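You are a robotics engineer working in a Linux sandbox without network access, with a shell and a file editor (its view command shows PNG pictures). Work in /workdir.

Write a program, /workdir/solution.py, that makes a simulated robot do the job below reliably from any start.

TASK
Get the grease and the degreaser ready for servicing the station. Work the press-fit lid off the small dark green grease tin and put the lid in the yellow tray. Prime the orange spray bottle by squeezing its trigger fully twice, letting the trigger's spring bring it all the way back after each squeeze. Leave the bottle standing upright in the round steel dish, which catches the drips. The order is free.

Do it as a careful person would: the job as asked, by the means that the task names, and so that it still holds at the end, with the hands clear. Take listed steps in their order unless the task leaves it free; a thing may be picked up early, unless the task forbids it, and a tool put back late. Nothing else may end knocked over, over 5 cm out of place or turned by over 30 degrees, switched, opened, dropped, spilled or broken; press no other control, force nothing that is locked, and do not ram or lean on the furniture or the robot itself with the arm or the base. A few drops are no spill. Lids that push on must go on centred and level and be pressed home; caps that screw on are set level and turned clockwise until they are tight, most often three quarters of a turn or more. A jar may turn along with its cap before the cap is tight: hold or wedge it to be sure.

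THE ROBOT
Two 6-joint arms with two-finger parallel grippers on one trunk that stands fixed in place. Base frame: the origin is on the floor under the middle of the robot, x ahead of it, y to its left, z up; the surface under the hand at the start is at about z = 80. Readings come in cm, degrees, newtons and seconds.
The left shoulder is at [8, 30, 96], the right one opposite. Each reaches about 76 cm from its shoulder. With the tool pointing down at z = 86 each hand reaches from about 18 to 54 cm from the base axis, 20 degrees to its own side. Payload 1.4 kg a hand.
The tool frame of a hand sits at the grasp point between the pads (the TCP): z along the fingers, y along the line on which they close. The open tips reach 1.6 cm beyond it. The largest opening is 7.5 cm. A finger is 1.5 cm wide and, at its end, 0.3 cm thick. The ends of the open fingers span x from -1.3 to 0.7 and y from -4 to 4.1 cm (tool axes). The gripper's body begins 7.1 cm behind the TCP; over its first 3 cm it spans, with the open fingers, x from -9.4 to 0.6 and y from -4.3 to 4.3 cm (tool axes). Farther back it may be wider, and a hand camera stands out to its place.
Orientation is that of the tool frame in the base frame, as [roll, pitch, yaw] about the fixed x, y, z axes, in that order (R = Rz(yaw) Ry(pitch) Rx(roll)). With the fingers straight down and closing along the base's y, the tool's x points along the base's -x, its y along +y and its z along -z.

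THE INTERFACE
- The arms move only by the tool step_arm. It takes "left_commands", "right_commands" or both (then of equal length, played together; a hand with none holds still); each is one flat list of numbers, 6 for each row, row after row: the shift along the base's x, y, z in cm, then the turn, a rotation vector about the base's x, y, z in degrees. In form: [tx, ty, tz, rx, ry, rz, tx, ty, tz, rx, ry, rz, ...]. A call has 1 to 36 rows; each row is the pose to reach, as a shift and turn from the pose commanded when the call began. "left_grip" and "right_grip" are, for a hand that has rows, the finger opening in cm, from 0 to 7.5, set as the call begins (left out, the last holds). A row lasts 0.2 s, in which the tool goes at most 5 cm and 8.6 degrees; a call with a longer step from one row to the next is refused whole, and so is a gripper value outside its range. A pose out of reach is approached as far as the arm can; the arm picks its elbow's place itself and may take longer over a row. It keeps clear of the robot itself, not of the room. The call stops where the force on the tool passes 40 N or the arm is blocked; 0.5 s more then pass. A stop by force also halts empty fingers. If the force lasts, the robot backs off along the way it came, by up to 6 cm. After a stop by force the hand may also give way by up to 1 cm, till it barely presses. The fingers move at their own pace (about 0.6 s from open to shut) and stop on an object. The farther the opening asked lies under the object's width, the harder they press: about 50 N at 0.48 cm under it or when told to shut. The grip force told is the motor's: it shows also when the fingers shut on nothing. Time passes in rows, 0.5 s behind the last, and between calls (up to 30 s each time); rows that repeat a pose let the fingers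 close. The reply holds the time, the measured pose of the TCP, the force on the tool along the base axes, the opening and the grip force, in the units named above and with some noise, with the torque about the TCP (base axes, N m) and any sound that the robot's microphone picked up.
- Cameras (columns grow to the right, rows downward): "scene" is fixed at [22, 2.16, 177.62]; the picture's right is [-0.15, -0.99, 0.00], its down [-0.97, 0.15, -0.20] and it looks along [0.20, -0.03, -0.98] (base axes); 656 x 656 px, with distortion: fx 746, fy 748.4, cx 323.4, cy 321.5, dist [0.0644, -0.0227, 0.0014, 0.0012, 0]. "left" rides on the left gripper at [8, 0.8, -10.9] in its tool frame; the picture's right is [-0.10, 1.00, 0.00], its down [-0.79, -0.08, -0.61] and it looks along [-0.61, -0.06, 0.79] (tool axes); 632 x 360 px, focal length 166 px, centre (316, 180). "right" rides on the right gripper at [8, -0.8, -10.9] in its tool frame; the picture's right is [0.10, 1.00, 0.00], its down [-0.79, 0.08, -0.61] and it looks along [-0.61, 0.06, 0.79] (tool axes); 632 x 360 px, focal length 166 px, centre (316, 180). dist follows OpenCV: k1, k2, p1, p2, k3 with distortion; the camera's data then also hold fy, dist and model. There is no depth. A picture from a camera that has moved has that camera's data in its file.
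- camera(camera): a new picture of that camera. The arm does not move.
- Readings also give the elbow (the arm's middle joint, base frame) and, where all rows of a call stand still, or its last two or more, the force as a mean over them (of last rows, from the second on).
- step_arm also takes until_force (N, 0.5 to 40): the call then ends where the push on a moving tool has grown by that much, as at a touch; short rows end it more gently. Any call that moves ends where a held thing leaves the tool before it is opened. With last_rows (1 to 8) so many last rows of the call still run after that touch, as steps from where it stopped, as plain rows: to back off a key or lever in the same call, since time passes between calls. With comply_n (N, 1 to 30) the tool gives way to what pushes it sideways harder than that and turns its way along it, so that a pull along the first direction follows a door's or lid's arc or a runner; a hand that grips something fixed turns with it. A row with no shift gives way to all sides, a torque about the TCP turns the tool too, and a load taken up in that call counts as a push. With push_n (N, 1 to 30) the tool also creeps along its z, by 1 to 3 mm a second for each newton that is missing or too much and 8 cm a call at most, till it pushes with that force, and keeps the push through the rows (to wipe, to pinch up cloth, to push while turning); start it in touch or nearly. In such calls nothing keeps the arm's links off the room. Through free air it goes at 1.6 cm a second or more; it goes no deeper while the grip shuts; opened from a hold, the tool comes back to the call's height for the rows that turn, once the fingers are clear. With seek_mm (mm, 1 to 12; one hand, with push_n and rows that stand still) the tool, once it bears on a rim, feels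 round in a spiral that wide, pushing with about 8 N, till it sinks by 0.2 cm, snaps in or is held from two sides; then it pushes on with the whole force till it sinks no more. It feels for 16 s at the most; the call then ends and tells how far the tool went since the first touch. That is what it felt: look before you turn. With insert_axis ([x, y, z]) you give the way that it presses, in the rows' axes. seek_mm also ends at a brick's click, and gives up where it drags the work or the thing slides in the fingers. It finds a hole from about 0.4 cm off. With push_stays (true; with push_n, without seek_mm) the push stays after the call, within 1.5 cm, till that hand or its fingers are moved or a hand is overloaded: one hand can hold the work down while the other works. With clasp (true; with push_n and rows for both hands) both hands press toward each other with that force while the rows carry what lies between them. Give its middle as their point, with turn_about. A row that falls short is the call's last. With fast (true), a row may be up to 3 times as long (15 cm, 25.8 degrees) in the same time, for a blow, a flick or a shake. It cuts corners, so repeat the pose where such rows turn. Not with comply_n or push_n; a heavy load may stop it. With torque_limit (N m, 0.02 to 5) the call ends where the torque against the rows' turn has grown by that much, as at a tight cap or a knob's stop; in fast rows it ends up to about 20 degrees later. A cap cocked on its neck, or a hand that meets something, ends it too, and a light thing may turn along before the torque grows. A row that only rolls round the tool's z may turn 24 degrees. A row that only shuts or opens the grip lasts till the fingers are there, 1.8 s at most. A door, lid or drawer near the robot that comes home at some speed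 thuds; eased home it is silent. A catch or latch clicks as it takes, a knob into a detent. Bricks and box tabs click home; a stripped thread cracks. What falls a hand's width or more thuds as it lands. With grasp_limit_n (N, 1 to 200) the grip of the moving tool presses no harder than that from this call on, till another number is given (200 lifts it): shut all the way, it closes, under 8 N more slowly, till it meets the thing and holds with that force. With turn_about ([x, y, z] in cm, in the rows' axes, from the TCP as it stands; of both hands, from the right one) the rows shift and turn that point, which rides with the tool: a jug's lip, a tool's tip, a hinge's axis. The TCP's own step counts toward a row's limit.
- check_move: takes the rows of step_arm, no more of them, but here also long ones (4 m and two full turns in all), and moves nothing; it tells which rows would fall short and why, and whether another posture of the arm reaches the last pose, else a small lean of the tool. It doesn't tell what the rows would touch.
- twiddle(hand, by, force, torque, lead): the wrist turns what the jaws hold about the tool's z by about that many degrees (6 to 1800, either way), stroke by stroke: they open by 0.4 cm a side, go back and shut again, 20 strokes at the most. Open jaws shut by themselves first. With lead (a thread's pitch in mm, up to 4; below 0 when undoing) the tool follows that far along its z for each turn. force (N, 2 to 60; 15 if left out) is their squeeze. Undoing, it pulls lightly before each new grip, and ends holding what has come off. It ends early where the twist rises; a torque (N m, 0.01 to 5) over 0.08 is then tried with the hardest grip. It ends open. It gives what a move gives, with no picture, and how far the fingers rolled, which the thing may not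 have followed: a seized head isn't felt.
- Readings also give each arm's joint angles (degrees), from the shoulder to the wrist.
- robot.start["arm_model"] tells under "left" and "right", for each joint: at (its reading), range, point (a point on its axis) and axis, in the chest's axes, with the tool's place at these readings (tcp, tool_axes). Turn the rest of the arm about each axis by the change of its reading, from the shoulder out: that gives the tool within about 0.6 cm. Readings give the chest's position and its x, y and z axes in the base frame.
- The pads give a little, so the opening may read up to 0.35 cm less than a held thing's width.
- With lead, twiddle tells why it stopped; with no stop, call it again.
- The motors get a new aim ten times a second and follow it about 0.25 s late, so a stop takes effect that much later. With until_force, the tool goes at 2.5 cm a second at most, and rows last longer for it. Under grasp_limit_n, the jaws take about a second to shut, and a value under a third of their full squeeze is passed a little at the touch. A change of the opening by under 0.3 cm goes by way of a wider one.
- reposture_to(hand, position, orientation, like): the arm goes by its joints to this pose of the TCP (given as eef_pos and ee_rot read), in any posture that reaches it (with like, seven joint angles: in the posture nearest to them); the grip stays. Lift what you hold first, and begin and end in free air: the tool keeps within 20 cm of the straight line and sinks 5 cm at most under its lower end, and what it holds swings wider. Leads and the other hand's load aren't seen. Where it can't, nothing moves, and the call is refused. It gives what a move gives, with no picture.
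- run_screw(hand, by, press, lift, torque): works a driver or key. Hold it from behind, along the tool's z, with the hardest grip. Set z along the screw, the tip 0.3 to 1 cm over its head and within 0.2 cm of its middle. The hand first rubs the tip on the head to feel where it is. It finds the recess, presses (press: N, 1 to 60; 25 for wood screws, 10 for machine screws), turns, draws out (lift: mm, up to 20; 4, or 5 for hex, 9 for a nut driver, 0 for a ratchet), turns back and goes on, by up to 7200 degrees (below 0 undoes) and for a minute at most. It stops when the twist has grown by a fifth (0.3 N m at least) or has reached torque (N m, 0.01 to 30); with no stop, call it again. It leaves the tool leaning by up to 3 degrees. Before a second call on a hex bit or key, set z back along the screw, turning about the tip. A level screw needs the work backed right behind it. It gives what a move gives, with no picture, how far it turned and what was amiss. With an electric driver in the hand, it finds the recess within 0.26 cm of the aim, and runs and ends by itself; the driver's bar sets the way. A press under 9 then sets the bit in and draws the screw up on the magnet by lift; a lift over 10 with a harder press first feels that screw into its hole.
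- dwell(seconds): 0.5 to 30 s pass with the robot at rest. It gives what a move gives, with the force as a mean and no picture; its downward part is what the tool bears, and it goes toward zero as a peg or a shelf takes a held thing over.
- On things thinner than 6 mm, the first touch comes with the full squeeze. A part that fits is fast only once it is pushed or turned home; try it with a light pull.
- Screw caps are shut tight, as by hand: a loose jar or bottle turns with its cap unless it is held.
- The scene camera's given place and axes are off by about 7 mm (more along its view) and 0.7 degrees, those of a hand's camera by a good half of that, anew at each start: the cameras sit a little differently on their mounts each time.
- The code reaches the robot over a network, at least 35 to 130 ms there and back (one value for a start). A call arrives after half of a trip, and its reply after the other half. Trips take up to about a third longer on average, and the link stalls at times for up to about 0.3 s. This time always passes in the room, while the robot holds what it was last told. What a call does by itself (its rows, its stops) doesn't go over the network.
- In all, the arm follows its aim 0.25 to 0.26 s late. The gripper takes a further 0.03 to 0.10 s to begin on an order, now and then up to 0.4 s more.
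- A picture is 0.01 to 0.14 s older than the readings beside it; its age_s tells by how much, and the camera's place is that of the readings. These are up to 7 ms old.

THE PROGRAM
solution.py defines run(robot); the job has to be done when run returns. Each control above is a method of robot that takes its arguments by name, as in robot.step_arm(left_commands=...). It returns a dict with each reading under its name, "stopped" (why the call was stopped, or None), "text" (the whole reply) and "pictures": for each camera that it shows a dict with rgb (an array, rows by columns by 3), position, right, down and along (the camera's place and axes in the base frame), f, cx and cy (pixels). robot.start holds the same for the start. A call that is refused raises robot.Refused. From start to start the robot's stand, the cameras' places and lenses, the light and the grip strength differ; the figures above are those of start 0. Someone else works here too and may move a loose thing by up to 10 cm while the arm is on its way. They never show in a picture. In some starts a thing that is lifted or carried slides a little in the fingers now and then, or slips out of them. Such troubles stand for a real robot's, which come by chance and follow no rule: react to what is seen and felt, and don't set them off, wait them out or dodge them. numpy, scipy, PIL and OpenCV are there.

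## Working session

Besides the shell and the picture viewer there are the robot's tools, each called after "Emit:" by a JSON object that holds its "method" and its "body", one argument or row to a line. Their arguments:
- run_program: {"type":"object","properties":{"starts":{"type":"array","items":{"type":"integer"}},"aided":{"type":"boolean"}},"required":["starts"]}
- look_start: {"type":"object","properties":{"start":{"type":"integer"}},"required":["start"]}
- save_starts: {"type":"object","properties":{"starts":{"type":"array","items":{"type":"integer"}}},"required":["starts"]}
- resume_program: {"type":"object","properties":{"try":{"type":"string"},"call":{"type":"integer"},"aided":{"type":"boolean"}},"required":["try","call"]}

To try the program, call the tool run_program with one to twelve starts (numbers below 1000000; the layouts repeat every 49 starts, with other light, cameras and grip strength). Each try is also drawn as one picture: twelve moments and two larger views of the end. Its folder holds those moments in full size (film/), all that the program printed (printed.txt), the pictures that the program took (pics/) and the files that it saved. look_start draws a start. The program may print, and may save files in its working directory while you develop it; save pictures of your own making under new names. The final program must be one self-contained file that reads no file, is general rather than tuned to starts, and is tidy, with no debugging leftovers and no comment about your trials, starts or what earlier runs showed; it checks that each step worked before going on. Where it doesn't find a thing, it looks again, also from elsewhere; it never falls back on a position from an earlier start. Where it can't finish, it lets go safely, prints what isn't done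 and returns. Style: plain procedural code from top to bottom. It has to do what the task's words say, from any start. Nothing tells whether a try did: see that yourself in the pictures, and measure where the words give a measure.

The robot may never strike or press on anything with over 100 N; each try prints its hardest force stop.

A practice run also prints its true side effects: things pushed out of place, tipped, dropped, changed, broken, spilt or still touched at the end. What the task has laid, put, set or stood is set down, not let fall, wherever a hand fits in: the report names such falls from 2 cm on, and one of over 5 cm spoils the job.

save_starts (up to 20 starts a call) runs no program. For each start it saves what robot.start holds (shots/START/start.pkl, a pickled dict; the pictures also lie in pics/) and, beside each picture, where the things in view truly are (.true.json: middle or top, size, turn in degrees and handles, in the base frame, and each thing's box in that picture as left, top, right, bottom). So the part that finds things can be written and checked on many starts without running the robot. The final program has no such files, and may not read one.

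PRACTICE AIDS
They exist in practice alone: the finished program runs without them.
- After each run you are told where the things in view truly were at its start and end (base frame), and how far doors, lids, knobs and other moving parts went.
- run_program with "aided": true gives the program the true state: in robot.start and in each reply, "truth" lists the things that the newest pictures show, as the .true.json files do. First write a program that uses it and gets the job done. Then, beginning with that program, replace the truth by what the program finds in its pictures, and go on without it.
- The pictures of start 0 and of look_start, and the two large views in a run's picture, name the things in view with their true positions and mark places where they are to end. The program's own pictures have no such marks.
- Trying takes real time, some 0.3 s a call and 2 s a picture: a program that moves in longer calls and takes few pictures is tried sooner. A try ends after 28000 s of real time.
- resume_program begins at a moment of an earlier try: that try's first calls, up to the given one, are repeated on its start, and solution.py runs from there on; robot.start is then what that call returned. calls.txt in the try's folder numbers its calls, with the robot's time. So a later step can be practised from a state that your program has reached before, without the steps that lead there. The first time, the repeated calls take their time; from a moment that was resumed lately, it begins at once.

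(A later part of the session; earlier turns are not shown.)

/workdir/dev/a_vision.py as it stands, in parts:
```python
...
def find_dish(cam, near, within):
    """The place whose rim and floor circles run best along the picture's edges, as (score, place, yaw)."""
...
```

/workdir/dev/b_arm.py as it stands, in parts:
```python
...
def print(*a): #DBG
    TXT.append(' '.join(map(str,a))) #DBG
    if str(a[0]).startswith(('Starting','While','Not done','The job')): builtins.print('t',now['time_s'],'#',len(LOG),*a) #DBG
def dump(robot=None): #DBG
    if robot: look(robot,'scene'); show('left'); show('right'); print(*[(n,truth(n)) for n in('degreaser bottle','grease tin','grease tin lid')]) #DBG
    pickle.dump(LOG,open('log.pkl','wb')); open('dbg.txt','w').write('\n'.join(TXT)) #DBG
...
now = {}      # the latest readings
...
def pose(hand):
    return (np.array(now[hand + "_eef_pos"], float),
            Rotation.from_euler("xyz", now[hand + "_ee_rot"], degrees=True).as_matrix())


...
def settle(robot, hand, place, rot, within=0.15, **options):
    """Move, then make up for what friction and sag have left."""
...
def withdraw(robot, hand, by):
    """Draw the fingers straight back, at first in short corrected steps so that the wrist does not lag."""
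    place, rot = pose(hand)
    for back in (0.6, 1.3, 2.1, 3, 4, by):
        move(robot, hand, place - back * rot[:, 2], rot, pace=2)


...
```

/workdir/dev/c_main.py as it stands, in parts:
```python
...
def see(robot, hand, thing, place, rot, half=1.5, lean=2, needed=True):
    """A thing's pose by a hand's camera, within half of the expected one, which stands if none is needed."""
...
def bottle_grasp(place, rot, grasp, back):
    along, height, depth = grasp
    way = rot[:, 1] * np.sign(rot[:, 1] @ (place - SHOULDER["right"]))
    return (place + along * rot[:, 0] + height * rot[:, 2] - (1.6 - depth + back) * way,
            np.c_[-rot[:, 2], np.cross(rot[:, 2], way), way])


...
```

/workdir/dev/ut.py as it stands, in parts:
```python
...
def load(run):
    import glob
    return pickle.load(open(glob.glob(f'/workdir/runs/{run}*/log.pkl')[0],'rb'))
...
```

```bash
cd /workdir; ls runs | tail -30; grep -n 'hover\|dish' runs/018_start11/dbg.txt | cut -c1-260; cat dev/t_tr.py; cat dev/t_shots.py; cat dev/t_sc.py
```

```text
003_start0
004_start0
005_start0
006_start0
007_start0
008_start0
009_start0
010_start0
011_start0
012_start0
013_start1
013_start2
013_start3
013_start4
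013_start5
013_start6
014_start4
015_start4
016_start4
017_start4
018_start10
018_start11
018_start2
018_start4
018_start5
018_start7
018_start8
018_start9
3:find#0 dish 0.75 [ 53.5 -20.5  80. ] 0.0 [[53.0, -21.0, 82.1], -90.0, 0]
16:find#12 dish 0.36 [ 57.25 -21.25  80.  ] 0.0 [[53.0, -21.0, 82.1], -90.0, 0]
17:hover 0.26 [ 56.27 -20.44  86.79] [ 57.25 -21.25  80.  ] [[53.8, -19.5, 97.9], -88.0, 8]
19:find#14 dish 0.31 [ 62.75 -22.25  80.  ] 0.0 [[53.0, -21.0, 82.1], -90.0, 0]
20:hover 0.37 [ 59.86 -21.3   86.64] [ 62.75 -22.25  80.  ] [[58.0, -20.6, 97.7], -93.0, 6]
22:find#16 dish 0.34 [ 54. -21.  80.] 0.0 [[53.0, -21.0, 82.1], -90.0, 0]
23:hover 0.41 [ 62.22 -21.84  86.56] [ 54. -21.  80.] [[60.8, -21.2, 97.7], -91.0, 5]
25:find#18 dish 0.37 [ 55.5 -22.   80. ] 0.0 [[53.0, -21.0, 82.1], -90.0, 0]
26:hover 0.39 [ 53.63 -20.93  86.74] [ 55.5 -22.   80. ] [[52.8, -20.3, 97.8], -87.0, 6]
30:find#22 dish 0.61 [ 53.5 -20.5  80. ] 0.0 [[53.0, -21.0, 82.1], -90.0, 0]
32:find#24 dish 0.61 [ 53.5 -20.5  80. ] 0.0 [[53.0, -21.0, 82.1], -90.0, 0]
51:find#38 dish 0.54 [ 53.   -20.75  80.  ] 0.0 [[53.0, -21.0, 82.1], -90.0, 0]
72:find#54 dish 0.54 [ 53.   -20.75  80.  ] 0.0 [[53.0, -21.0, 82.1], -90.0, 0]
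151:find#109 dish 0.54 [ 53.   -20.75  80.  ] 0.0 [[53.0, -21.0, 82.1], -90.0, 0]
from ut import *; import sys
def tr(r,n):
    for x in r.get('truth') or []:
        if x['name']==n: return x
for run in sys.argv[1:]:
    L=load(run); d=next(tr(l[2],'steel parts dish') for l in L if tr(l[2],'steel parts dish'))['centre']; last=None; out=[]
    for i,(n,c,r,_) in enumerate(L):
        b=tr(r,'degreaser bottle')
        if not b: continue
        y=np.radians(b['yaw']+180); v=np.array([b['centre'][0]-.92*np.cos(y)-d[0],b['centre'][1]-.92*np.sin(y)-d[1],b['centre'][2]-91.2,b['yaw']+90,b.get('tilt',0)])
        if last is None or np.abs((v-last)*[1,1,1,.1,.15]).max()>.35: out.append('#%d w%.1f(%.1f %.1f %.1f y%d t%d)'%(i,r['right_gripper_width'],*v)); last=v
    print(run[4:],*out[1:])
from ut import *; import json,glob,sys
exec(open('a_vision.py').read())
out=[]
for k in range(int(sys.argv[1]),int(sys.argv[2])):
    st=pickle.load(open(f'../shots/{k}/start.pkl','rb')); c=st['pictures']['scene']
    T=json.load(open(glob.glob(f'../shots/{k}/pics/*scene*.true.json')[0])); T=T if type(T) is list else T.get('things',T)
    T={t['name']:t for t in T}
    f=sorted(find_coloured(c,'orange',BOTTLE,range(0,360,15),WHITE_HEAD,6),key=lambda q:-q[0])
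    g=sorted(find_coloured(c,'green',TIN),key=lambda q:-q[0])
    b=T.get('degreaser bottle'); t=T.get('grease tin')
    if not(f and b and g and t): print(k,'missing',bool(f),bool(b),bool(g),bool(t)); continue
    e=(f[0][1]-g[0][1]-(np.array(b['centre'])-[0,.92,0]-t['centre']))[:2]
    print(k,'%.2f %3.0f'%(f[0][0],f[0][2]-90),e,*['(%.2f d%.0f)'%(q[0],np.linalg.norm(q[1]-f[0][1])) for q in f[1:]],'| tin',*['%.2f'%q[0] for q in g[:2]],end=' ;; ' if k%2==0 else '\n')
from ut import *; import time,glob,json,sys
exec(open('a_vision.py').read())
def tr(r,n):
    for x in r.get('truth') or []:
        if x['name']==n: return x
for run in sys.argv[1:]:
    L=load(run); seen=[]
    for i,(n,c,r,rgb) in enumerate(L):
        if n!='scene': continue
        b=tr(r,'degreaser bottle'); d=tr(r,'steel parts dish')
        if not b or not d: continue
        key=(round(b['centre'][2]/2),round(b['centre'][1]/6))
        if key in seen: continue
        seen.append(key)
        c=dict(c,rgb=rgb); z=b['centre'][2]-11.2; t=time.time()
        ds=find_dish(c,d['centre'],13)
        R=turn((b['yaw']+180)*UP); ax=np.array(b['centre'])-0.92*R[:,0]; ax[2]=z
        if z>84: f=[best_match(c,colour_mask(c,'orange'),BOTTLE,ax+(ds[1]-d['centre'])*[1,1,0]+[1.2,-1,0],[b['yaw']+183],3,WHITE_HEAD,6)]
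        else: f=find_coloured(c,'orange',BOTTLE,range(0,360,15),WHITE_HEAD,6,z)
        t=time.time()-t
        if f:
            s,p,y=max(f,key=lambda q:q[0])
            print(run,i,'z %.1f'%z,'s %.2f'%s,'yawerr %4.0f'%(y-b['yaw']-180),'rel err',((p-ds[1])-(ax-d['centre']))[:2],'true rel',(ax-d['centre'])[:2],'dish %.2f'%ds[0],'%.1fs'%t,[round(float(q[0]),2) for q in f])
        else: print(run,i,'z %.1f'%z,'none')
```

```bash
cd /workdir; head -60 runs/018_start11/dbg.txt | cut -c1-330; ls runs/018_start11 runs/018_start11/film; cat dev/mk.py; cat dev/fits.py dev/full.py dev/sc.py dev/ut.py
```

```text
calib left [ 0.78 -0.05 -1.06] 0.95
calib right [ 0.19 -0.28 -0.46] 0.93
find#0 dish 0.75 [ 53.5 -20.5  80. ] 0.0 [[53.0, -21.0, 82.1], -90.0, 0]
find#1 bottle 0.31 [46.07 15.96 80.  ] 276 0.97 [50.25 -4.82 80.  ] 88 [[50.2, -4.2, 91.2], -90.0, 0]
find#2 bottle 0.44 [46.98 15.98 80.  ] 272 0.96 [50.42 -4.72 80.  ] 90 [[50.2, -4.2, 91.2], -90.0, 0]
see#3 t 11.5 r bottle [49.84 -3.77 81.09] [ 0.09 -3.05] 100 | 0.81 d 1.6 tip [ 1.72  9.34 14.23] w 4.7 [[50.2, -4.2, 91.2], -90.0, 0] [[50.2, -1.1, 98.0], -0.0]
see#4 t 17.7 r bottle [50.14 -4.06 81.48] [-0.14 -2.4 ] 97 | 0.75 d 0.6 tip [-0.03  3.04 15.08] w 4.7 [[50.2, -4.2, 91.2], -90.0, 0] [[50.2, -1.1, 98.0], -0.0]
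see#5 t 21.0 r bottle [49.88 -4.04 81.26] [ 0.94 -2.08] 97 | 0.72 d 0.3 tip [-0.01  1.35 15.62] w 4.7 [[50.2, -4.2, 91.2], -90.0, 0] [[50.2, -1.1, 98.0], -0.0]
see#6 t 23.3 r bottle [49.52 -4.09 81.25] [ 2.91 -2.53] 85 | 0.64 d 0.4 tip [ 0.08  0.14 15.59] w 4.7 [[50.2, -4.2, 91.2], -90.0, 0] [[50.2, -1.1, 98.0], -0.0]
see#7 t 26.0 r bottle [49.82 -4.24 81.34] [ 4.24 -2.13] 91 | 0.67 d 0.3 tip [ 0.18 -0.47 15.4 ] w 4.7 [[50.7, -4.2, 91.3], -89.0, 3] [[51.0, -1.1, 98.1], -0.0]
see#8 t 30.5 r bottle [49.97 -4.33 81.45] [ 5.53 -1.99] 96 | 0.60 d 0.2 tip [ 0.13 -0.74 15.4 ] w 4.7 [[51.2, -4.2, 91.4], -88.0, 5] [[51.6, -1.2, 98.1], -0.0]
grip       r t 33.9 p [50.58, -4.85, 96.68] F [-0.6, -0.5, -0.1] w 3.22 32.9 q [39, 24, 130, -64, 123, 2]  
see#9 t 33.9 r bottle [49.9  -4.45 81.45] [ 5.06 -1.2 ] 104 | 0.70 d 0.1 tip [-0.11 -0.91 15.38] w 3.22 [[51.0, -4.2, 91.3], -87.0, 4] [[51.3, -1.1, 98.1], -0.0]
see#10 t 40.3 r bottle [50.27 -4.25 87.92] [ 4.7  -1.03] 103 | 0.76 d 0.2 tip [-0.1  -0.87 15.35] w 3.22 [[51.2, -4.0, 97.5], -87.0, 4] [[51.6, -0.8, 104.2], -0.0]
see#11 t 44.2 r bottle [ 52.54 -19.47  88.24] [ 5.94 -4.3 ] 108 | 0.70 d 0.3 tip [-0.27 -1.05 15.51] w 3.22 [[53.8, -19.5, 98.0], -88.0, 8] [[54.5, -17.0, 104.9], -0.0]
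find#12 dish 0.36 [ 57.25 -21.25  80.  ] 0.0 [[53.0, -21.0, 82.1], -90.0, 0]
hover 0.26 [ 56.27 -20.44  86.79] [ 57.25 -21.25  80.  ] [[53.8, -19.5, 97.9], -88.0, 8]
see#13 t 48.0 r bottle [ 56.84 -21.03  88.1 ] [ 5.64 -1.68] 101 | 0.74 d 0.2 tip [-0.16 -0.89 15.4 ] w 3.22 [[58.0, -20.6, 97.7], -93.0, 6] [[58.8, -17.7, 104.6], -0.0]
find#14 dish 0.31 [ 62.75 -22.25  80.  ] 0.0 [[53.0, -21.0, 82.1], -90.0, 0]
hover 0.37 [ 59.86 -21.3   86.64] [ 62.75 -22.25  80.  ] [[58.0, -20.6, 97.7], -93.0, 6]
see#15 t 51.0 r bottle [ 59.89 -21.77  88.01] [ 4.01 -1.62] 100 | 0.68 d 0.1 tip [-0.16 -1.05 15.46] w 3.22 [[60.8, -21.2, 97.7], -91.0, 5] [[61.4, -18.3, 104.5], -0.0]
find#16 dish 0.34 [ 54. -21.  80.] 0.0 [[53.0, -21.0, 82.1], -90.0, 0]
hover 0.41 [ 62.22 -21.84  86.56] [ 54. -21.  80.] [[60.8, -21.2, 97.7], -91.0, 5]
see#17 t 55.0 r bottle [ 51.7  -20.66  88.2 ] [ 5.46 -1.25] 105 | 0.67 d 0.1 tip [-0.16 -0.97 15.44] w 3.22 [[52.8, -20.3, 97.8], -87.0, 6] [[53.3, -17.4, 104.7], -0.0]
find#18 dish 0.37 [ 55.5 -22.   80. ] 0.0 [[53.0, -21.0, 82.1], -90.0, 0]
hover 0.39 [ 53.63 -20.93  86.74] [ 55.5 -22.   80. ] [[52.8, -20.3, 97.8], -87.0, 6]
see#19 t 57.6 r bottle [ 53.2  -21.46  88.19] [ 3.66 -1.21] 105 | 0.67 d 0.2 tip [-0.25 -1.18 15.55] w 3.22 [[54.1, -20.8, 98.0], -89.0, 5] [[54.6, -17.9, 104.9], -0.0]
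see#20 t 61.5 r bottle [ 53.54 -21.53  84.09] [ 5.96 -2.31] 89 | 0.70 d 0.4 tip [ 0.05 -1.03 15.46] w 3.22 [[54.8, -21.2, 93.8], -90.0, 6] [[55.5, -18.3, 100.6], -0.0]
see#21 t 68.5 r bottle [ 52.79 -22.04  82.89] [ 8.14 -0.34] 96 | 0.60 d 0.5 tip [-0.13 -1.05 15.5 ] w 4.64 [[54.5, -21.3, 92.8], -87.0, 8] [[55.2, -18.2, 99.5], -0.0]
find#22 dish 0.61 [ 53.5 -20.5  80. ] 0.0 [[53.0, -21.0, 82.1], -90.0, 0]
find#23 bottle 0.37 [46.4  15.99 80.  ] 278 0.90 [ 53.11 -22.09  81.4 ] 105 [[52.8, -21.6, 92.6], -77.0, 0]
find#24 dish 0.61 [ 53.5 -20.5  80. ] 0.0 [[53.0, -21.0, 82.1], -90.0, 0]
find#25 bottle 0.38 [52.09 16.49 80.  ] 94 0.90 [ 53.1  -22.09  81.4 ] 105 [[52.8, -21.6, 92.6], -77.0, 0]
find#26 bottle 0.31 [51.78 22.27 80.  ] 236 0.91 [ 53.12 -22.08  81.4 ] 105 [[52.8, -21.6, 92.6], -77.0, 0]
see#27 t 87.2 r bottle [ 53.31 -22.07  83.22] [-2.03 -0.32] 112 | 0.78 d 1.8 tip [ 2.64  9.69 14.11] w 7.46 [[52.8, -21.6, 92.6], -77.0, 0] [[52.1, -18.6, 99.4], -0.0]
see#28 t 95.6 r bottle [ 52.92 -22.48  82.87] [-0.22  0.59] 113 | 0.76 d 0.7 tip [ 1.73  3.02 15.37] w 7.46 [[52.8, -21.6, 92.6], -77.0, 0] [[52.1, -18.6, 99.4], -0.0]
see#29 t 98.1 r bottle [ 52.95 -22.46  82.82] [0.06 0.93] 114 | 0.72 d 0.1 tip [ 1.56  1.59 15.13] w 7.46 [[52.8, -21.6, 92.6], -77.0, 0] [[52.1, -18.6, 99.4], -0.0]
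see#30 t 102.9 r bottle [ 52.88 -22.54  82.81] [0.48 1.21] 115 | 0.66 d 0.1 tip [ 1.33  0.26 15.13] w 7.46 [[52.8, -21.6, 92.6], -77.0, 0] [[52.1, -18.6, 99.4], -0.0]
see#31 t 106.5 r bottle [ 52.94 -22.53  82.74] [1.32 1.65] 118 | 0.65 d 0.1 tip [ 1.33 -0.59 15.2 ] w 7.46 [[53.1, -21.7, 92.7], -72.0, 1] [[52.3, -18.7, 99.4], -0.0]
note       r t 110.9 p [52.06, -21.6, 97.84] F [-3.6, 1.7, -0.2] w 5.23 26.5 q [4, 12, 143, -64, 71, -2]  ['heard: click']
squeeze    r t 110.9 p [52.06, -21.6, 97.84] F [-3.6, 1.7, -0.2] w 5.23 26.5 q [4, 12, 143, -64, 71, -2]  ['heard: click']
see#32 t 110.9 r bottle [ 53.08 -22.35  82.69] [0.58 0.83] 115 | 0.76 d 0.2 tip [ 0.93 -0.75 15.16] w 5.23 [[53.0, -21.5, 92.7], -69.0, 1] [[52.3, -19.4, 99.4], 20.0]
see#33 t 116.3 r bottle [ 52.97 -22.36  82.63] [-0.75  1.06] 128 | 0.64 d 0.2 tip [ 0.95 -1.62 15.25] w 7.5 [[52.7, -21.7, 92.6], -59.0, 0] [[51.1, -19.0, 99.4], -0.0]
note       r t 121.8 p [52.08, -21.2, 97.84] F [-3.1, 0.6, 0.2] w 5.2 26.6 q [5, 12, 142, -64, 72, -2]  ['heard: click']
squeeze    r t 121.8 p [52.08, -21.2, 97.84] F [-3.1, 0.6, 0.2] w 5.2 26.6 q [5, 12, 142, -64, 72, -2]  ['heard: click']
see#34 t 121.8 r bottle [ 52.69 -22.17  82.73] [0.76 1.03] 128 | 0.78 d 0.4 tip [ 0.62 -1.33 15.14] w 5.2 [[52.5, -21.4, 92.7], -58.0, 0] [[51.3, -19.5, 99.5], 20.0]
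see#35 t 128.2 r bottle [ 52.82 -21.79  82.65] [-0.72  1.06] 128 | 0.65 d 0.6 tip [ 0.88 -1.54 15.08] w 7.46 [[52.6, -21.0, 92.6], -60.0, 0] [[51.0, -18.4, 99.4], -0.0]
note       r t 136.2 p [33.95, -27.3, 98.85] F [3.5, 1.2, 0.9] w 7.46 0.0 q [-17, -46, 175, -39, 50, -1]  ['right hand out of reach, approached as far as the arm can: row 3 (row 3: joint 3 at its end (1 is at the shoulder); short by 0.9 cm and 0.0 degrees)']
find#36 open tin 0.26 [54.5  25.41 80.  ] 0 [[53.2, 9.0, 82.5], -90.0, 0]
find#37 tray 0.90 [51.56 23.06 80.  ] 0 [[51.0, 23.0, 80.6], -90.0, 0]
find#38 dish 0.54 [ 53.   -20.75  80.  ] 0.0 [[53.0, -21.0, 82.1], -90.0, 0]
find#39 tin 0.34 [73.03 -1.87 80.  ] 0 0.99 [53.56  9.16 80.  ] 0 [[53.2, 9.0, 82.5], -90.0, 0]
see#40 t 140.7 l tin [53.96  8.26 79.77] [-0.41 -0.51] -23 | 0.90 d 1.0 tip [-3.88  1.   11.03] w 7.48 [[53.2, 9.0, 82.5], -90.0, 0]
see#41 t 144.0 l tin [53.8   8.33 79.87] [-0.28 -0.63] -23 | 0.90 d 0.2 tip [-1.73 -0.03  7.99] w 7.48 [[53.2, 9.0, 82.5], -90.0, 0]
see#42 t 145.7 l tin [53.69  8.3  79.92] [-0.24 -0.61] -23 | 0.87 d 0.1 tip [-0.82 -0.04  5.73] w 7.48 [[53.2, 9.0, 82.5], -90.0, 0]
see#43 t 149.5 l tin [53.61  8.43 80.08] [-0.4 -0.7] -22 | 0.81 d 0.2 tip [ 0.   -0.12  3.36] w 7.48 [[53.2, 9.0, 82.5], -90.0, 0]
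see#44 t 151.2 l tin [53.64  8.46 80.06] [-0.27 -0.66] -22 | 0.83 d 0.1 tip [-0.06 -0.07  3.98] w 7.48 [[53.2, 9.0, 82.5], -90.0, 0]
grip       l t 154.5 p [52.92, 8.65, 85.49] F [4.0, -0.7, -0.7] w 4.59 32.5 q [25, 45, 71, 39, 92, 2]  
see#45 t 154.5 l tin [53.6   8.42 80.08] [-0.11 -0.85] -22 | 0.87 d 0.1 tip [-0.05  0.03  3.96] w 4.59 [[53.2, 8.9, 82.5], -90.0, 0]
see#46 t 159.4 l tin [52.63  8.37 86.76] [ 8.65 29.87] -37 | 0.81 d 0.1 tip [-0.1   0.02  3.99] w 4.59 [[52.7, 10.2, 88.9], -106.0, 35]
runs/018_start11:
calls.txt
dbg.txt
film
film.png
log.pkl
pics
printed.txt
solution.py

runs/018_start11/film:
00_0s.png
01_67s.png
02_155s.png
03_277s.png
04_329s.png
05_340s.png
06_362s.png
07_366s.png
08_376s.png
09_388s.png
10_398s.png
11_409s.png
# usage: mk.py run logindex body.py  -> solution.py for resume_program, with that run's camera mounts and the fit of that picture
import sys; from ut import *
L=load(sys.argv[1]); ms={}
for n,c,r,_ in L:
    if n!='scene' and n not in ms:
        p,R=pose(r,n); ms[n]=dict({k:c[k] for k in('f','cx','cy')},position=(R.T@(c['position']-p)).tolist(),**{a:(R.T@c[a]).tolist() for a in('right','down','along')})
_,place,rot=L[int(sys.argv[2])][1]['fit']
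src=''.join(open(f).read() for f in('a_vision.py','b_arm.py','c_main.py'))
src+=f'''
def run(robot):
    now.update(robot.start)
    for h in ('left','right'): aims[h]=pose(h)
    for h,m in {ms}.items(): mounts[h]={{k:np.array(v) if type(v) is list else v for k,v in m.items()}}
    try: body(robot,np.array({place.tolist()}),np.array({rot.tolist()}))
    except Trouble as why: print('TROUBLE',why)
    finally: pickle.dump(LOG,open('log.pkl','wb'))
'''+open(sys.argv[3]).read()
open('../solution.py','w').write(src)
import sys; from ut import *
exec(open('a_vision.py').read())
L=load(sys.argv[1]); idx=[int(a) for a in sys.argv[2:]] or [i for i,l in enumerate(L) if 'fit' in l[1]]
tiles=[]
for i in idx:
    n,c,r,rgb=L[i]; c=dict(c,rgb=rgb)
    if 'fit' in c:
        parts,place,rot=c['fit']; pts,pix,_=outline(c,parts,place,rot); m=pix if len(pix) else np.array([[316,180.]])
        ctr=(m.min(0)+m.max(0))/2; half=max((m.max(0)-m.min(0)).max()*.8,30)
    else: pix=np.zeros((0,2)); ctr=np.array([316,200]); half=80
    s=160/half; A=np.array([[s,0,160-s*ctr[0]],[0,s,160-s*ctr[1]]])
    im=cv2.warpAffine((255*(rgb/255)**.6).astype('u1'),A,(320,320),flags=cv2.INTER_CUBIC)
    for p in pix@A[:,:2].T+A[:,2]: cv2.circle(im,tuple(int(round(v)) for v in p),1,(255,0,0),-1)
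    cv2.putText(im,f'{i} {n}',(3,14),0,.5,(0,0,255),1); tiles.append(im)
while len(tiles)%4: tiles.append(tiles[0]*0)
save(np.vstack([np.hstack(tiles[k:k+4]) for k in range(0,len(tiles),4)]))
import sys; from ut import *
exec(open('a_vision.py').read())
L=load(sys.argv[1]); tiles=[]
for i in [int(a) for a in sys.argv[2:]]:
    n,c,r,rgb=L[i]; c=dict(c,rgb=rgb); im=(255*(rgb/255)**.8).astype('u1').copy()
    if 'fit' in c:
        for p in outline(c,*c['fit'])[1]: cv2.circle(im,tuple(int(round(v)) for v in p),1,(255,0,0),-1)
    if n=='scene': im=im[100:460,12:644].copy()
    cv2.putText(im,f'{i} {n}',(3,14),0,.5,(0,0,255),1); tiles.append(im)
while len(tiles)%2: tiles.append(tiles[0]*0)
save(np.vstack([np.hstack(tiles[k:k+2]) for k in range(0,len(tiles),2)]))
# crops of scene pictures: sc.py run:idx:x:y ...
import sys; from ut import *
exec(open('a_vision.py').read())
tiles=[]
for a in sys.argv[1:]:
    run,i,x,y,*h=a.split(':'); n,c,r,rgb=load(run)[int(i)]; c=dict(c,rgb=rgb); half=float(h[0]) if h else 90
    ctr=project(c,[float(x),float(y),86.]); s=160/half; A=np.array([[s,0,160-s*ctr[0]],[0,s,160-s*ctr[1]]])
    im=cv2.warpAffine(rgb,A,(320,320),flags=cv2.INTER_CUBIC); cv2.putText(im,a,(3,14),0,.45,(0,0,255),1); tiles.append(im)
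while len(tiles)%4: tiles.append(tiles[0]*0)
save(np.vstack([np.hstack(tiles[k:k+4]) for k in range(0,len(tiles),4)]))
import numpy as np,cv2,pickle
from scipy.spatial.transform import Rotation as Rot
np.set_printoptions(precision=2,suppress=True,linewidth=200)
def proj(c,P):
    P=np.asarray(P,float)-c['position']
    z=P@c['along']; x=P@c['right']/z; y=P@c['down']/z
    if 'dist' in c:
        k1,k2,p1,p2,k3=c['dist']; r2=x*x+y*y; g=1+k1*r2+k2*r2*r2+k3*r2**3
        x,y=x*g+2*p1*x*y+p2*(r2+2*x*x),y*g+p1*(r2+2*y*y)+2*p2*x*y
    return np.stack([x*c['f']+c['cx'],y*c.get('fy',c['f'])+c['cy']],-1)
def pose(r,h): return np.array(r[h+'_eef_pos'],float),Rot.from_euler('xyz',r[h+'_ee_rot'],degrees=True).as_matrix()
def rect(c,O,U,V,ur,vr,s=30,grid=1):
    us=np.arange(*ur,1/s); vs=np.arange(*vr,1/s)[::-1]
    A,B=np.meshgrid(us,vs)
    uv=proj(c,np.array(O)+A[...,None]*np.array(U)+B[...,None]*np.array(V)).astype('f4')
    im=cv2.remap(c['rgb'],uv[...,0],uv[...,1],cv2.INTER_CUBIC)
    o=im.copy()
    for u in range(int(np.ceil(ur[0])),int(ur[1])+1,grid):
        x=int((u-ur[0])*s); cv2.line(o,(x,0),(x,im.shape[0]),(0,255,255),1); cv2.putText(im,str(u),(x+2,12),0,.4,(255,0,0),1)
    for v in range(int(np.ceil(vr[0])),int(vr[1])+1,grid):
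        y=int((vr[1]-v)*s); cv2.line(o,(0,y),(im.shape[1],y),(0,255,255),1); cv2.putText(im,str(v),(2,y-2),0,.4,(255,0,0),1)
    return cv2.addWeighted(im,.8,o,.2,0)
def save(im,n='/workdir/z.png'): cv2.imwrite(n,np.ascontiguousarray(im[...,::-1]))
def load(run):
    import glob
    return pickle.load(open(glob.glob(f'/workdir/runs/{run}*/log.pkl')[0],'rb'))
def pics(L):
    last=None
    for t,r in L:
        if 'time_s' in r: last=r
        for n,c in r.get('pictures',{}).items(): yield t,n,c,last,r
```

```bash
cd /workdir/dev; python3 full.py 018_start11 6 7 8 9; python3 t_tr.py 018_start2 018_start4 018_start5 018_start7 018_start8 018_start9 018_start10 018_start11
```

```text
start2 #9 w3.2(-2.5 16.1 6.3 y1 t1) #10 w3.2(-3.1 15.8 6.2 y1 t0) #11 w3.2(-0.3 0.3 5.9 y4 t8) #13 w3.3(0.0 -0.5 6.4 y2 t3) #15 w3.3(-0.1 -0.1 6.3 y0 t2) #16 w3.3(-0.4 -0.0 2.2 y1 t2) #17 w4.7(-0.9 0.1 1.5 y9 t1) #28 w4.8(-0.9 0.5 1.5 y7 t0) #29 w7.5(-0.9 -0.1 1.4 y7 t0)
start4 #10 w4.7(-2.3 15.9 0.1 y1 t3) #11 w4.7(-1.8 16.0 0.2 y1 t5) #13 w3.2(-1.8 16.1 6.1 y2 t5) #14 w3.2(0.5 -1.0 6.8 y3 t5) #16 w3.2(-0.7 -0.5 6.9 y2 t4) #17 w3.2(-0.8 -0.2 2.8 y2 t4) #18 w4.7(-1.2 -0.6 1.5 y17 t3) #19 w4.7(-1.7 -1.0 1.4 y17 t0) #29 w4.8(-1.9 -0.5 1.4 y14 t0) #32 w7.5(-2.1 -0.4 1.4 y18 t0)
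start5 #9 w4.7(-2.4 15.9 0.1 y2 t2) #11 w3.2(-2.2 15.9 6.1 y3 t2) #12 w3.2(0.2 -0.5 6.4 y5 t3) #14 w3.2(-0.4 -0.3 6.0 y3 t3) #15 w3.2(-0.4 0.1 2.4 y3 t1) #16 w4.6(-0.5 -0.3 1.5 y10 t1) #19 w4.6(-0.6 -0.5 1.5 y14 t1) #31 w7.5(-1.0 0.0 1.4 y14 t0) #33 w4.8(-1.1 0.6 1.5 y9 t1) #34 w7.5(-1.3 0.7 1.4 y13 t0)
start7 #8 w4.7(-2.5 15.8 0.1 y4 t1) #10 w3.3(-2.5 15.7 6.2 y9 t1) #11 w3.2(1.2 -0.3 6.7 y10 t1) #13 w3.2(-0.2 -0.4 6.3 y-1 t1) #14 w3.2(-0.4 -0.2 2.3 y4 t0) #15 w4.6(-0.8 -0.2 1.4 y5 t0) #26 w4.8(-0.9 0.3 1.4 y2 t0) #28 w4.7(-0.9 0.7 1.4 y0 t0) #29 w7.5(-1.0 0.6 1.4 y4 t0)
start8 #8 w4.7(-2.1 15.9 0.1 y1 t4) #10 w3.2(-2.3 15.9 6.2 y3 t3) #11 w3.3(0.8 -0.8 6.5 y4 t3) #13 w3.3(-0.2 -0.3 6.6 y2 t3) #14 w3.3(-0.3 -0.1 2.6 y3 t3) #15 w4.8(-0.7 -0.3 1.5 y16 t2) #27 w7.5(-1.2 0.0 1.4 y15 t0) #29 w4.9(-1.2 0.4 1.5 y12 t1)
start9 #8 w4.7(-2.2 15.9 0.1 y3 t3) #10 w3.2(-2.1 15.9 6.8 y3 t3) #11 w3.2(-0.3 0.2 6.3 y2 t6) #13 w3.2(0.6 -0.5 6.9 y4 t3) #15 w3.2(0.6 -1.1 6.9 y3 t3) #16 w3.2(0.4 -1.6 2.6 y3 t3) #17 w4.7(0.1 -1.6 1.5 y17 t4) #18 w4.7(-0.5 -2.1 1.4 y17 t0) #29 w4.8(-0.5 -1.7 1.5 y14 t1) #30 w7.5(-0.7 -1.4 1.4 y20 t0) #32 w4.8(-0.8 -1.0 1.6 y14 t3) #33 w7.5(-1.0 -0.4 1.4 y16 t0)
start10 #9 w3.2(-2.5 16.1 6.4 y2 t1) #10 w3.2(0.5 0.2 6.8 y0 t3) #12 w3.2(-0.8 0.6 7.4 y1 t2) #13 w3.2(-1.1 0.4 2.4 y-2 t1) #14 w4.7(-1.2 0.2 1.4 y-1 t0) #26 w4.7(-1.1 0.6 1.4 y-2 t0)
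start11 #7 w4.7(-2.3 15.9 0.1 y1 t3) #8 w4.7(-1.8 15.9 0.2 y2 t5) #10 w3.2(-1.8 16.1 6.3 y3 t4) #11 w3.2(0.8 0.6 6.8 y2 t8) #13 w3.2(5.0 -0.5 6.5 y-3 t6) #15 w3.2(7.8 -1.1 6.5 y-1 t5) #17 w3.2(-0.2 -0.2 6.6 y3 t6) #19 w3.2(1.1 -0.7 6.8 y1 t5) #20 w3.2(1.8 -1.1 2.6 y0 t6) #21 w4.6(1.5 -1.2 1.6 y3 t8) #22 w4.6(0.0 -1.5 1.4 y13 t0) #31 w7.5(0.4 -1.6 1.5 y18 t1) #33 w7.5(0.2 -1.5 1.4 y31 t0) #35 w7.5(0.1 -0.8 1.4 y30 t0)
```

View /workdir/z.png

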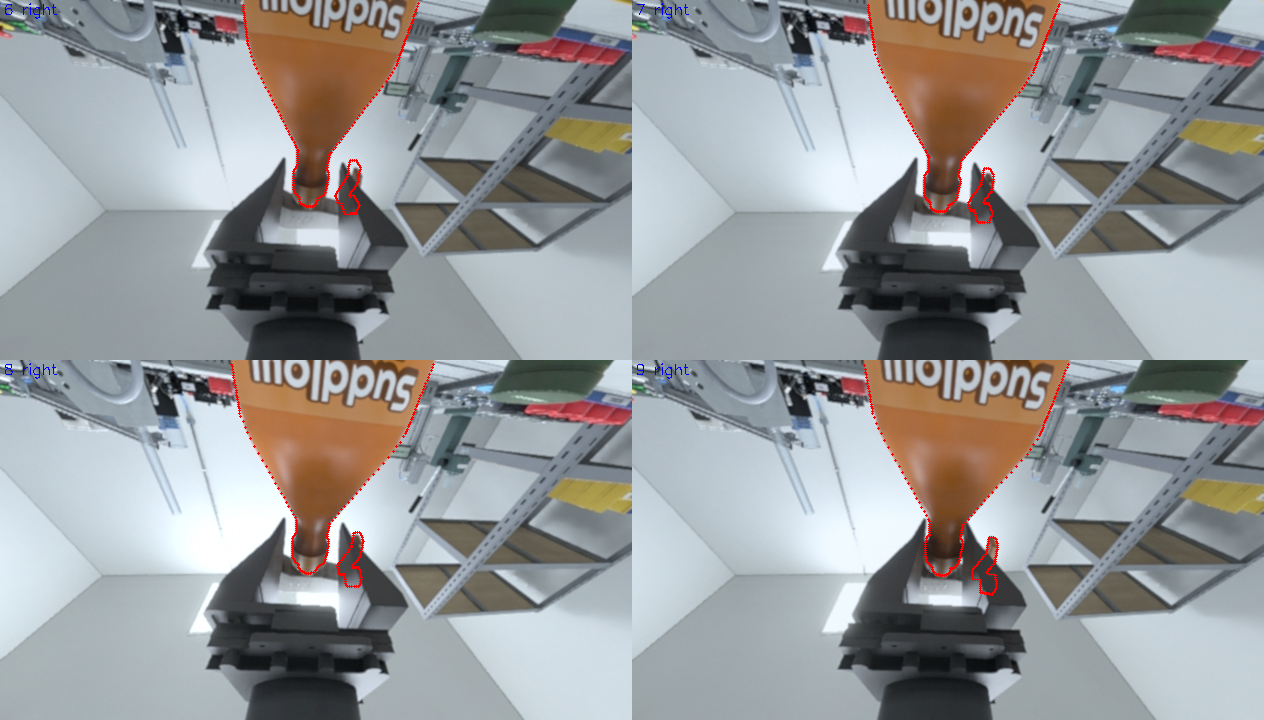

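```bash
cd /workdir; sed -n 1,32p runs/018_start11/calls.txt | cut -c1-100; for k in 2 4 5 7 8 9 10; do grep -B4 -m1 '^grip' runs/018_start$k/dbg.txt | grep -o 'tip.*w 4.7 \[\[[^]]*\], [-0-9.]*, [0-9]*' | tr '\n' ';' ; echo; done
```

```text
1 2.2 s step_arm
2 3.5 s step_arm
3 6.1 s step_arm
4 6.1 s camera
5 6.5 s camera
6 11.5 s step_arm
7 11.5 s camera
8 14.0 s camera
9 16.2 s step_arm
10 16.9 s step_arm
11 17.7 s step_arm
12 17.7 s camera
13 20.2 s step_arm
14 21.0 s step_arm
15 21.0 s camera
16 23.3 s step_arm
17 23.3 s camera
18 26.0 s step_arm
19 26.1 s camera
20 28.2 s step_arm
21 29.0 s step_arm
22 29.7 s step_arm
23 30.5 s step_arm
24 30.5 s camera
25 33.9 s step_arm
26 33.9 s camera
27 36.2 s step_arm
28 37.3 s step_arm
29 39.4 s step_arm
30 40.3 s step_arm
31 40.3 s camera
32 44.2 s step_arm



tip [ 0.09  1.22 15.58] w 4.7 [[50.2, -9.2, 91.2], -90.0, 0;tip [-0.1   0.04 15.42] w 4.7 [[50.2, -9.2, 91.2], -90.0, 0;tip [ 0.09 -1.03 15.1 ] w 4.7 [[50.2, -9.2, 91.2], -88.0, 0;tip [ 0.08 -1.   15.45] w 4.7 [[50.4, -9.3, 91.3], -86.0, 1;
```

```bash
cd /workdir; for k in 2 4 5 7 8 9 10; do echo -n "$k: "; awk '/^grip/{exit} {print}' runs/018_start$k/dbg.txt | grep '^see' | tail -3 | sed -E 's/.*\] ([0-9]+) \| .*tip (\[[^]]*\]) w [0-9.]* \[\[[^]]*\], ([-0-9.]*), ([0-9]*).*/y\1 \2 Y\3 t\4/' | tr '\n' ';' ; echo; done
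cat > dev/x_touch.py <<'EOF'
def tru():
    for x in now['truth']:
        if x['name']=='degreaser bottle': return np.r_[x['centre'],x['yaw'],x['tilt']]
def body(robot,place,rot):
    for along,height,width,tilt in ((0,15.5,4.7,0),(0,14.9,4.7,0),(0,16.0,4.7,0),(0,15.5,4.0,0),(0.4,15.5,4.7,0),(-0.4,15.5,4.7,0),(1.5,15.1,7.5,0)):
        g=(along,height,1.15)
        tool=bottle_grasp(place,rot,g,3)[1]
        settle(robot,'right',bottle_grasp(place,rot,g,3.5)[0],tool,pace=1,width=width)
        place,rot=see(robot,'right','bottle',place,rot); t0=tru(); out=[]
        for back in (2.0,1.4,1.0,0.6,0.2,-0.2,-0.6):
            settle(robot,'right',bottle_grasp(place,rot,g,back)[0],tool,pace=0.5,within=.12)
            p,r=see(robot,'right','bottle',place,rot); t=tru()-t0
            h,R=pose('right'); tip=r.T@(h+1.6*R[:,2]-p)
            if np.abs(t[:3]).max()>.05 or abs(t[3])>.5:
                out.append(('TOUCH',tip,t)); break
            place,rot=p,r; out=[tip]
        builtins.print(along,height,width,*out)
        withdraw(robot,'right',4.1)
        place,rot=see(robot,'right','bottle',place,rot)
    dump()
EOF
cd dev; python3 mk.py 018_start11 5 x_touch.py
```

```text
2: y92 [ 0.1   1.26 15.58] Y-90.0 t0;y91 [-0.04 -0.03 15.27] Y-90.0 t0;y95 [-0.03 -1.04 15.59] Y-89.0 t0;
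4: y96 [-0.05  0.02 15.48] Y-90.0 t0;y97 [ 0.15 -0.49 15.53] Y-89.0 t3;y96 [ 0.15 -0.65 15.6 ] Y-89.0 t5;
5: y99 [ 0.05  0.24 15.14] Y-89.0 t0;y96 [ 0.19 -0.37 15.64] Y-89.0 t0;y97 [ 0.1  -0.57 15.6 ] Y-88.0 t2;
7: y95 [-0.1   0.04 15.42] Y-90.0 t0;y92 [ 0.09 -1.03 15.1 ] Y-88.0 t0;y93 [ 0.08 -1.   15.45] Y-86.0 t1;
8: y97 [ 0.22 -0.13 15.49] Y-90.0 t0;y97 [ 0.16 -0.46 15.49] Y-89.0 t2;y97 [ 0.15 -0.76 15.43] Y-89.0 t4;
9: y95 [-0.24  0.07 15.42] Y-90.0 t0;y90 [-0.08 -0.74 15.23] Y-89.0 t2;y98 [-0.1  -0.83 15.46] Y-87.0 t3;
10: y95 [ 0.05  1.22 15.41] Y-90.0 t0;y94 [ 0.02  0.07 15.27] Y-90.0 t0;y98 [ 0.01 -0.94 15.53] Y-89.0 t1;
```

Emit:
{"method": "resume_program", "body": {
  "try": "018_start11",
  "call": 15,
  "aided": true
}}

```text
start 11: the program ran to its end; ended at 195 s after 166 calls; force stops 0; side effects: none; picture: runs/019_start11/film.png
truly, at the start (base frame, cm): grease tin middle [53.2, 9.0, 82.5], turned -90.0 degrees; degreaser bottle trigger middle [50.2, -1.1, 98.0], turned to -0.0 degrees (shut 0.0, open 20.0); degreaser bottle middle [50.2, -4.2, 91.2], turned -90.0 degrees; parts dish top [53.0, -21.0, 81.4], turned -90.0 degrees; reject tray middle [51.0, 23.0, 80.6], turned -90.0 degrees; steel parts dish middle [53.0, -21.0, 82.1], turned -90.0 degrees; grease tin lid middle [53.2, 9.0, 84.8], turned -90.0 degrees; spare end cap middle [71.5, 28.7, 80.7], turned -90.0 degrees; wide-bore cylinder body middle [71.6, 35.5, 81.5], turned 82.0 degrees; spare end cap middle [71.5, 23.7, 80.7], turned -90.0 degrees; wide-bore cylinder body middle [71.4, 40.4, 81.5], turned -136.0 degrees; wide-bore cylinder body middle [71.5, 45.7, 81.5], turned 46.0 degrees; upper coils middle [76.5, 29.9, 81.7], slid to 0.0 (shut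 0.0, open 0.8); upper coils middle [76.5, 27.5, 81.7], slid to 0.0 (shut 0.0, open 0.8); coil spring middle [76.5, 29.9, 80.9], turned 153.0 degrees; coil spring middle [76.5, 27.5, 80.9], turned -12.0 degrees
truly, at the end (base frame, cm): grease tin middle [53.2, 9.0, 82.5], turned -90.0 degrees; degreaser bottle trigger middle [49.5, -1.5, 98.0], turned to -0.0 degrees (shut 0.0, open 20.0); degreaser bottle middle [50.1, -4.5, 91.2], turned -80.0 degrees; parts dish top [53.0, -21.0, 81.4], turned -90.0 degrees; grease tin lid middle [53.2, 9.0, 84.8], turned -90.0 degrees; steel parts dish middle [53.0, -21.0, 82.1], turned -90.0 degrees; reject tray middle [51.0, 23.0, 80.6], turned -90.0 degrees; spare end cap middle [71.5, 23.7, 80.7], turned -90.0 degrees; upper coils middle [76.2, 22.5, 81.7], slid to 0.0 (shut 0.0, open 0.8); coil spring middle [76.2, 22.5, 80.9], turned 76.0 degrees; wide-bore cylinder body middle [71.6, 35.5, 81.5], turned 82.0 degrees; red disc part middle [86.0, -20.5, 83.9], turned -90.0 degrees; wide-bore cylinder body middle [71.4, 40.4, 81.5], turned -136.0 degrees; spare end cap middle [71.5, 28.7, 80.7], turned -90.0 degrees
truly, parts that move: degreaser bottle trigger turns from 0 (shut) to 20 (open) degrees: -0 at the start, -0 to -0 on the way, -0 at the end; upper coils slides from 0 (shut) to 8 (open) mm: 0 at the start, 0 to 0 on the way, 0 at the end
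0 15.5 4.7 [-0.16  0.39 15.2 ] ('TOUCH', array([-0.3 ,  0.19, 15.3 ]), array([0.3, 0.1, 0.1, 1. , 2. ]))
0 14.9 4.7 [ 0.37 -0.68 14.95] ('TOUCH', array([ 0.3 , -0.77, 14.95]), array([ 0.1, -0.1,  0.1,  2. ,  1. ]))
0 16.0 4.7 [ 0.16  0.98 15.69] ('TOUCH', array([ 0.24,  0.76, 16.02]), array([0.4, 0. , 0.1, 0. , 2. ]))
0 15.5 4.0 [-0.04 -0.17 15.53] ('TOUCH', array([-0.11, -0.29, 15.54]), array([0.3, 0. , 0.1, 1. , 1. ]))
0.4 15.5 4.7 ('TOUCH', array([-0.1 ,  0.86, 15.72]), array([ 0. , -0.1,  0. ,  1. ,  0. ]))
-0.4 15.5 4.7 [-0.36  0.13 15.26] ('TOUCH', array([-0.35,  0.16, 15.29]), array([0.1, 0.1, 0.1, 1. , 1. ]))
1.5 15.1 7.5 [ 1.1  -0.64 15.14] ('TOUCH', array([ 1.19, -0.87, 15.14]), array([0. , 0. , 0.1, 0. , 0. ]))
```

```bash
cd /workdir; cat > dev/t_dish.py <<'EOF'
from ut import *; import sys,glob
exec(open('a_vision.py').read())
def tr(r,n):
    for x in r.get('truth') or []:
        if x['name']==n: return x
for run in sys.argv[1:]:
    L=load(run); first=None; out=[]
    for i,(n,c,r,rgb) in enumerate(L):
        if n!='scene': continue
        c=dict(c,rgb=rgb)
        if first is None: first=find_dish(c,(45,0),99); out.append('first %.2f'%first[0]); continue
        if not(2.3<r['right_gripper_width']<3.7): continue
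        a=find_dish(c,first[1],13); b=find_dish(c,first[1],0.6)
        out.append('#%d best %.2f d%.1f old %.2f'%(i,a[0],np.linalg.norm(a[1]-first[1]),b[0]))
    print(run,' | '.join(out))
EOF
cd dev; python3 t_dish.py 013_start{1,2,3,4,5,6} 018_start{2,4,5,7,8,9,10,11}; python3 sc.py 018_start11:0:53:-21 018_start11:12:53:-21 018_start11:14:53:-21 018_start11:22:53:-21
```

```text
013_start1 first 0.75 | #10 best 0.67 d0.0 old 0.67 | #12 best 0.56 d0.0 old 0.56
013_start2 first 0.55 | #11 best 0.24 d2.0 old 0.12 | #12 best 0.24 d2.0 old 0.13
013_start3 first 0.80 | #10 best 0.82 d0.2 old 0.82 | #12 best 0.42 d0.4 old 0.42
013_start4 first 0.70 | #10 best 0.70 d0.0 old 0.70 | #12 best 0.55 d0.2 old 0.55
013_start5 first 0.81 | #11 best 0.83 d0.0 old 0.83 | #13 best 0.42 d0.6 old 0.42
013_start6 first 0.82 | #11 best 0.72 d0.2 old 0.72 | #13 best 0.47 d0.4 old 0.47
018_start2 first 0.55 | #12 best 0.59 d0.5 old 0.59 | #14 best 0.58 d0.2 old 0.58
018_start4 first 0.70 | #15 best 0.52 d0.0 old 0.52
018_start5 first 0.82 | #13 best 0.44 d0.5 old 0.44
018_start7 first 0.79 | #12 best 0.51 d0.2 old 0.51
018_start8 first 0.81 | #12 best 0.59 d0.2 old 0.59
018_start9 first 0.60 | #12 best 0.61 d0.4 old 0.61 | #14 best 0.61 d0.0 old 0.61
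018_start10 first 0.77 | #11 best 0.40 d0.4 old 0.40
018_start11 first 0.75 | #12 best 0.36 d3.8 old 0.33 | #14 best 0.31 d9.4 old 0.30 | #16 best 0.34 d0.7 old 0.34 | #18 best 0.37 d2.5 old 0.36
```

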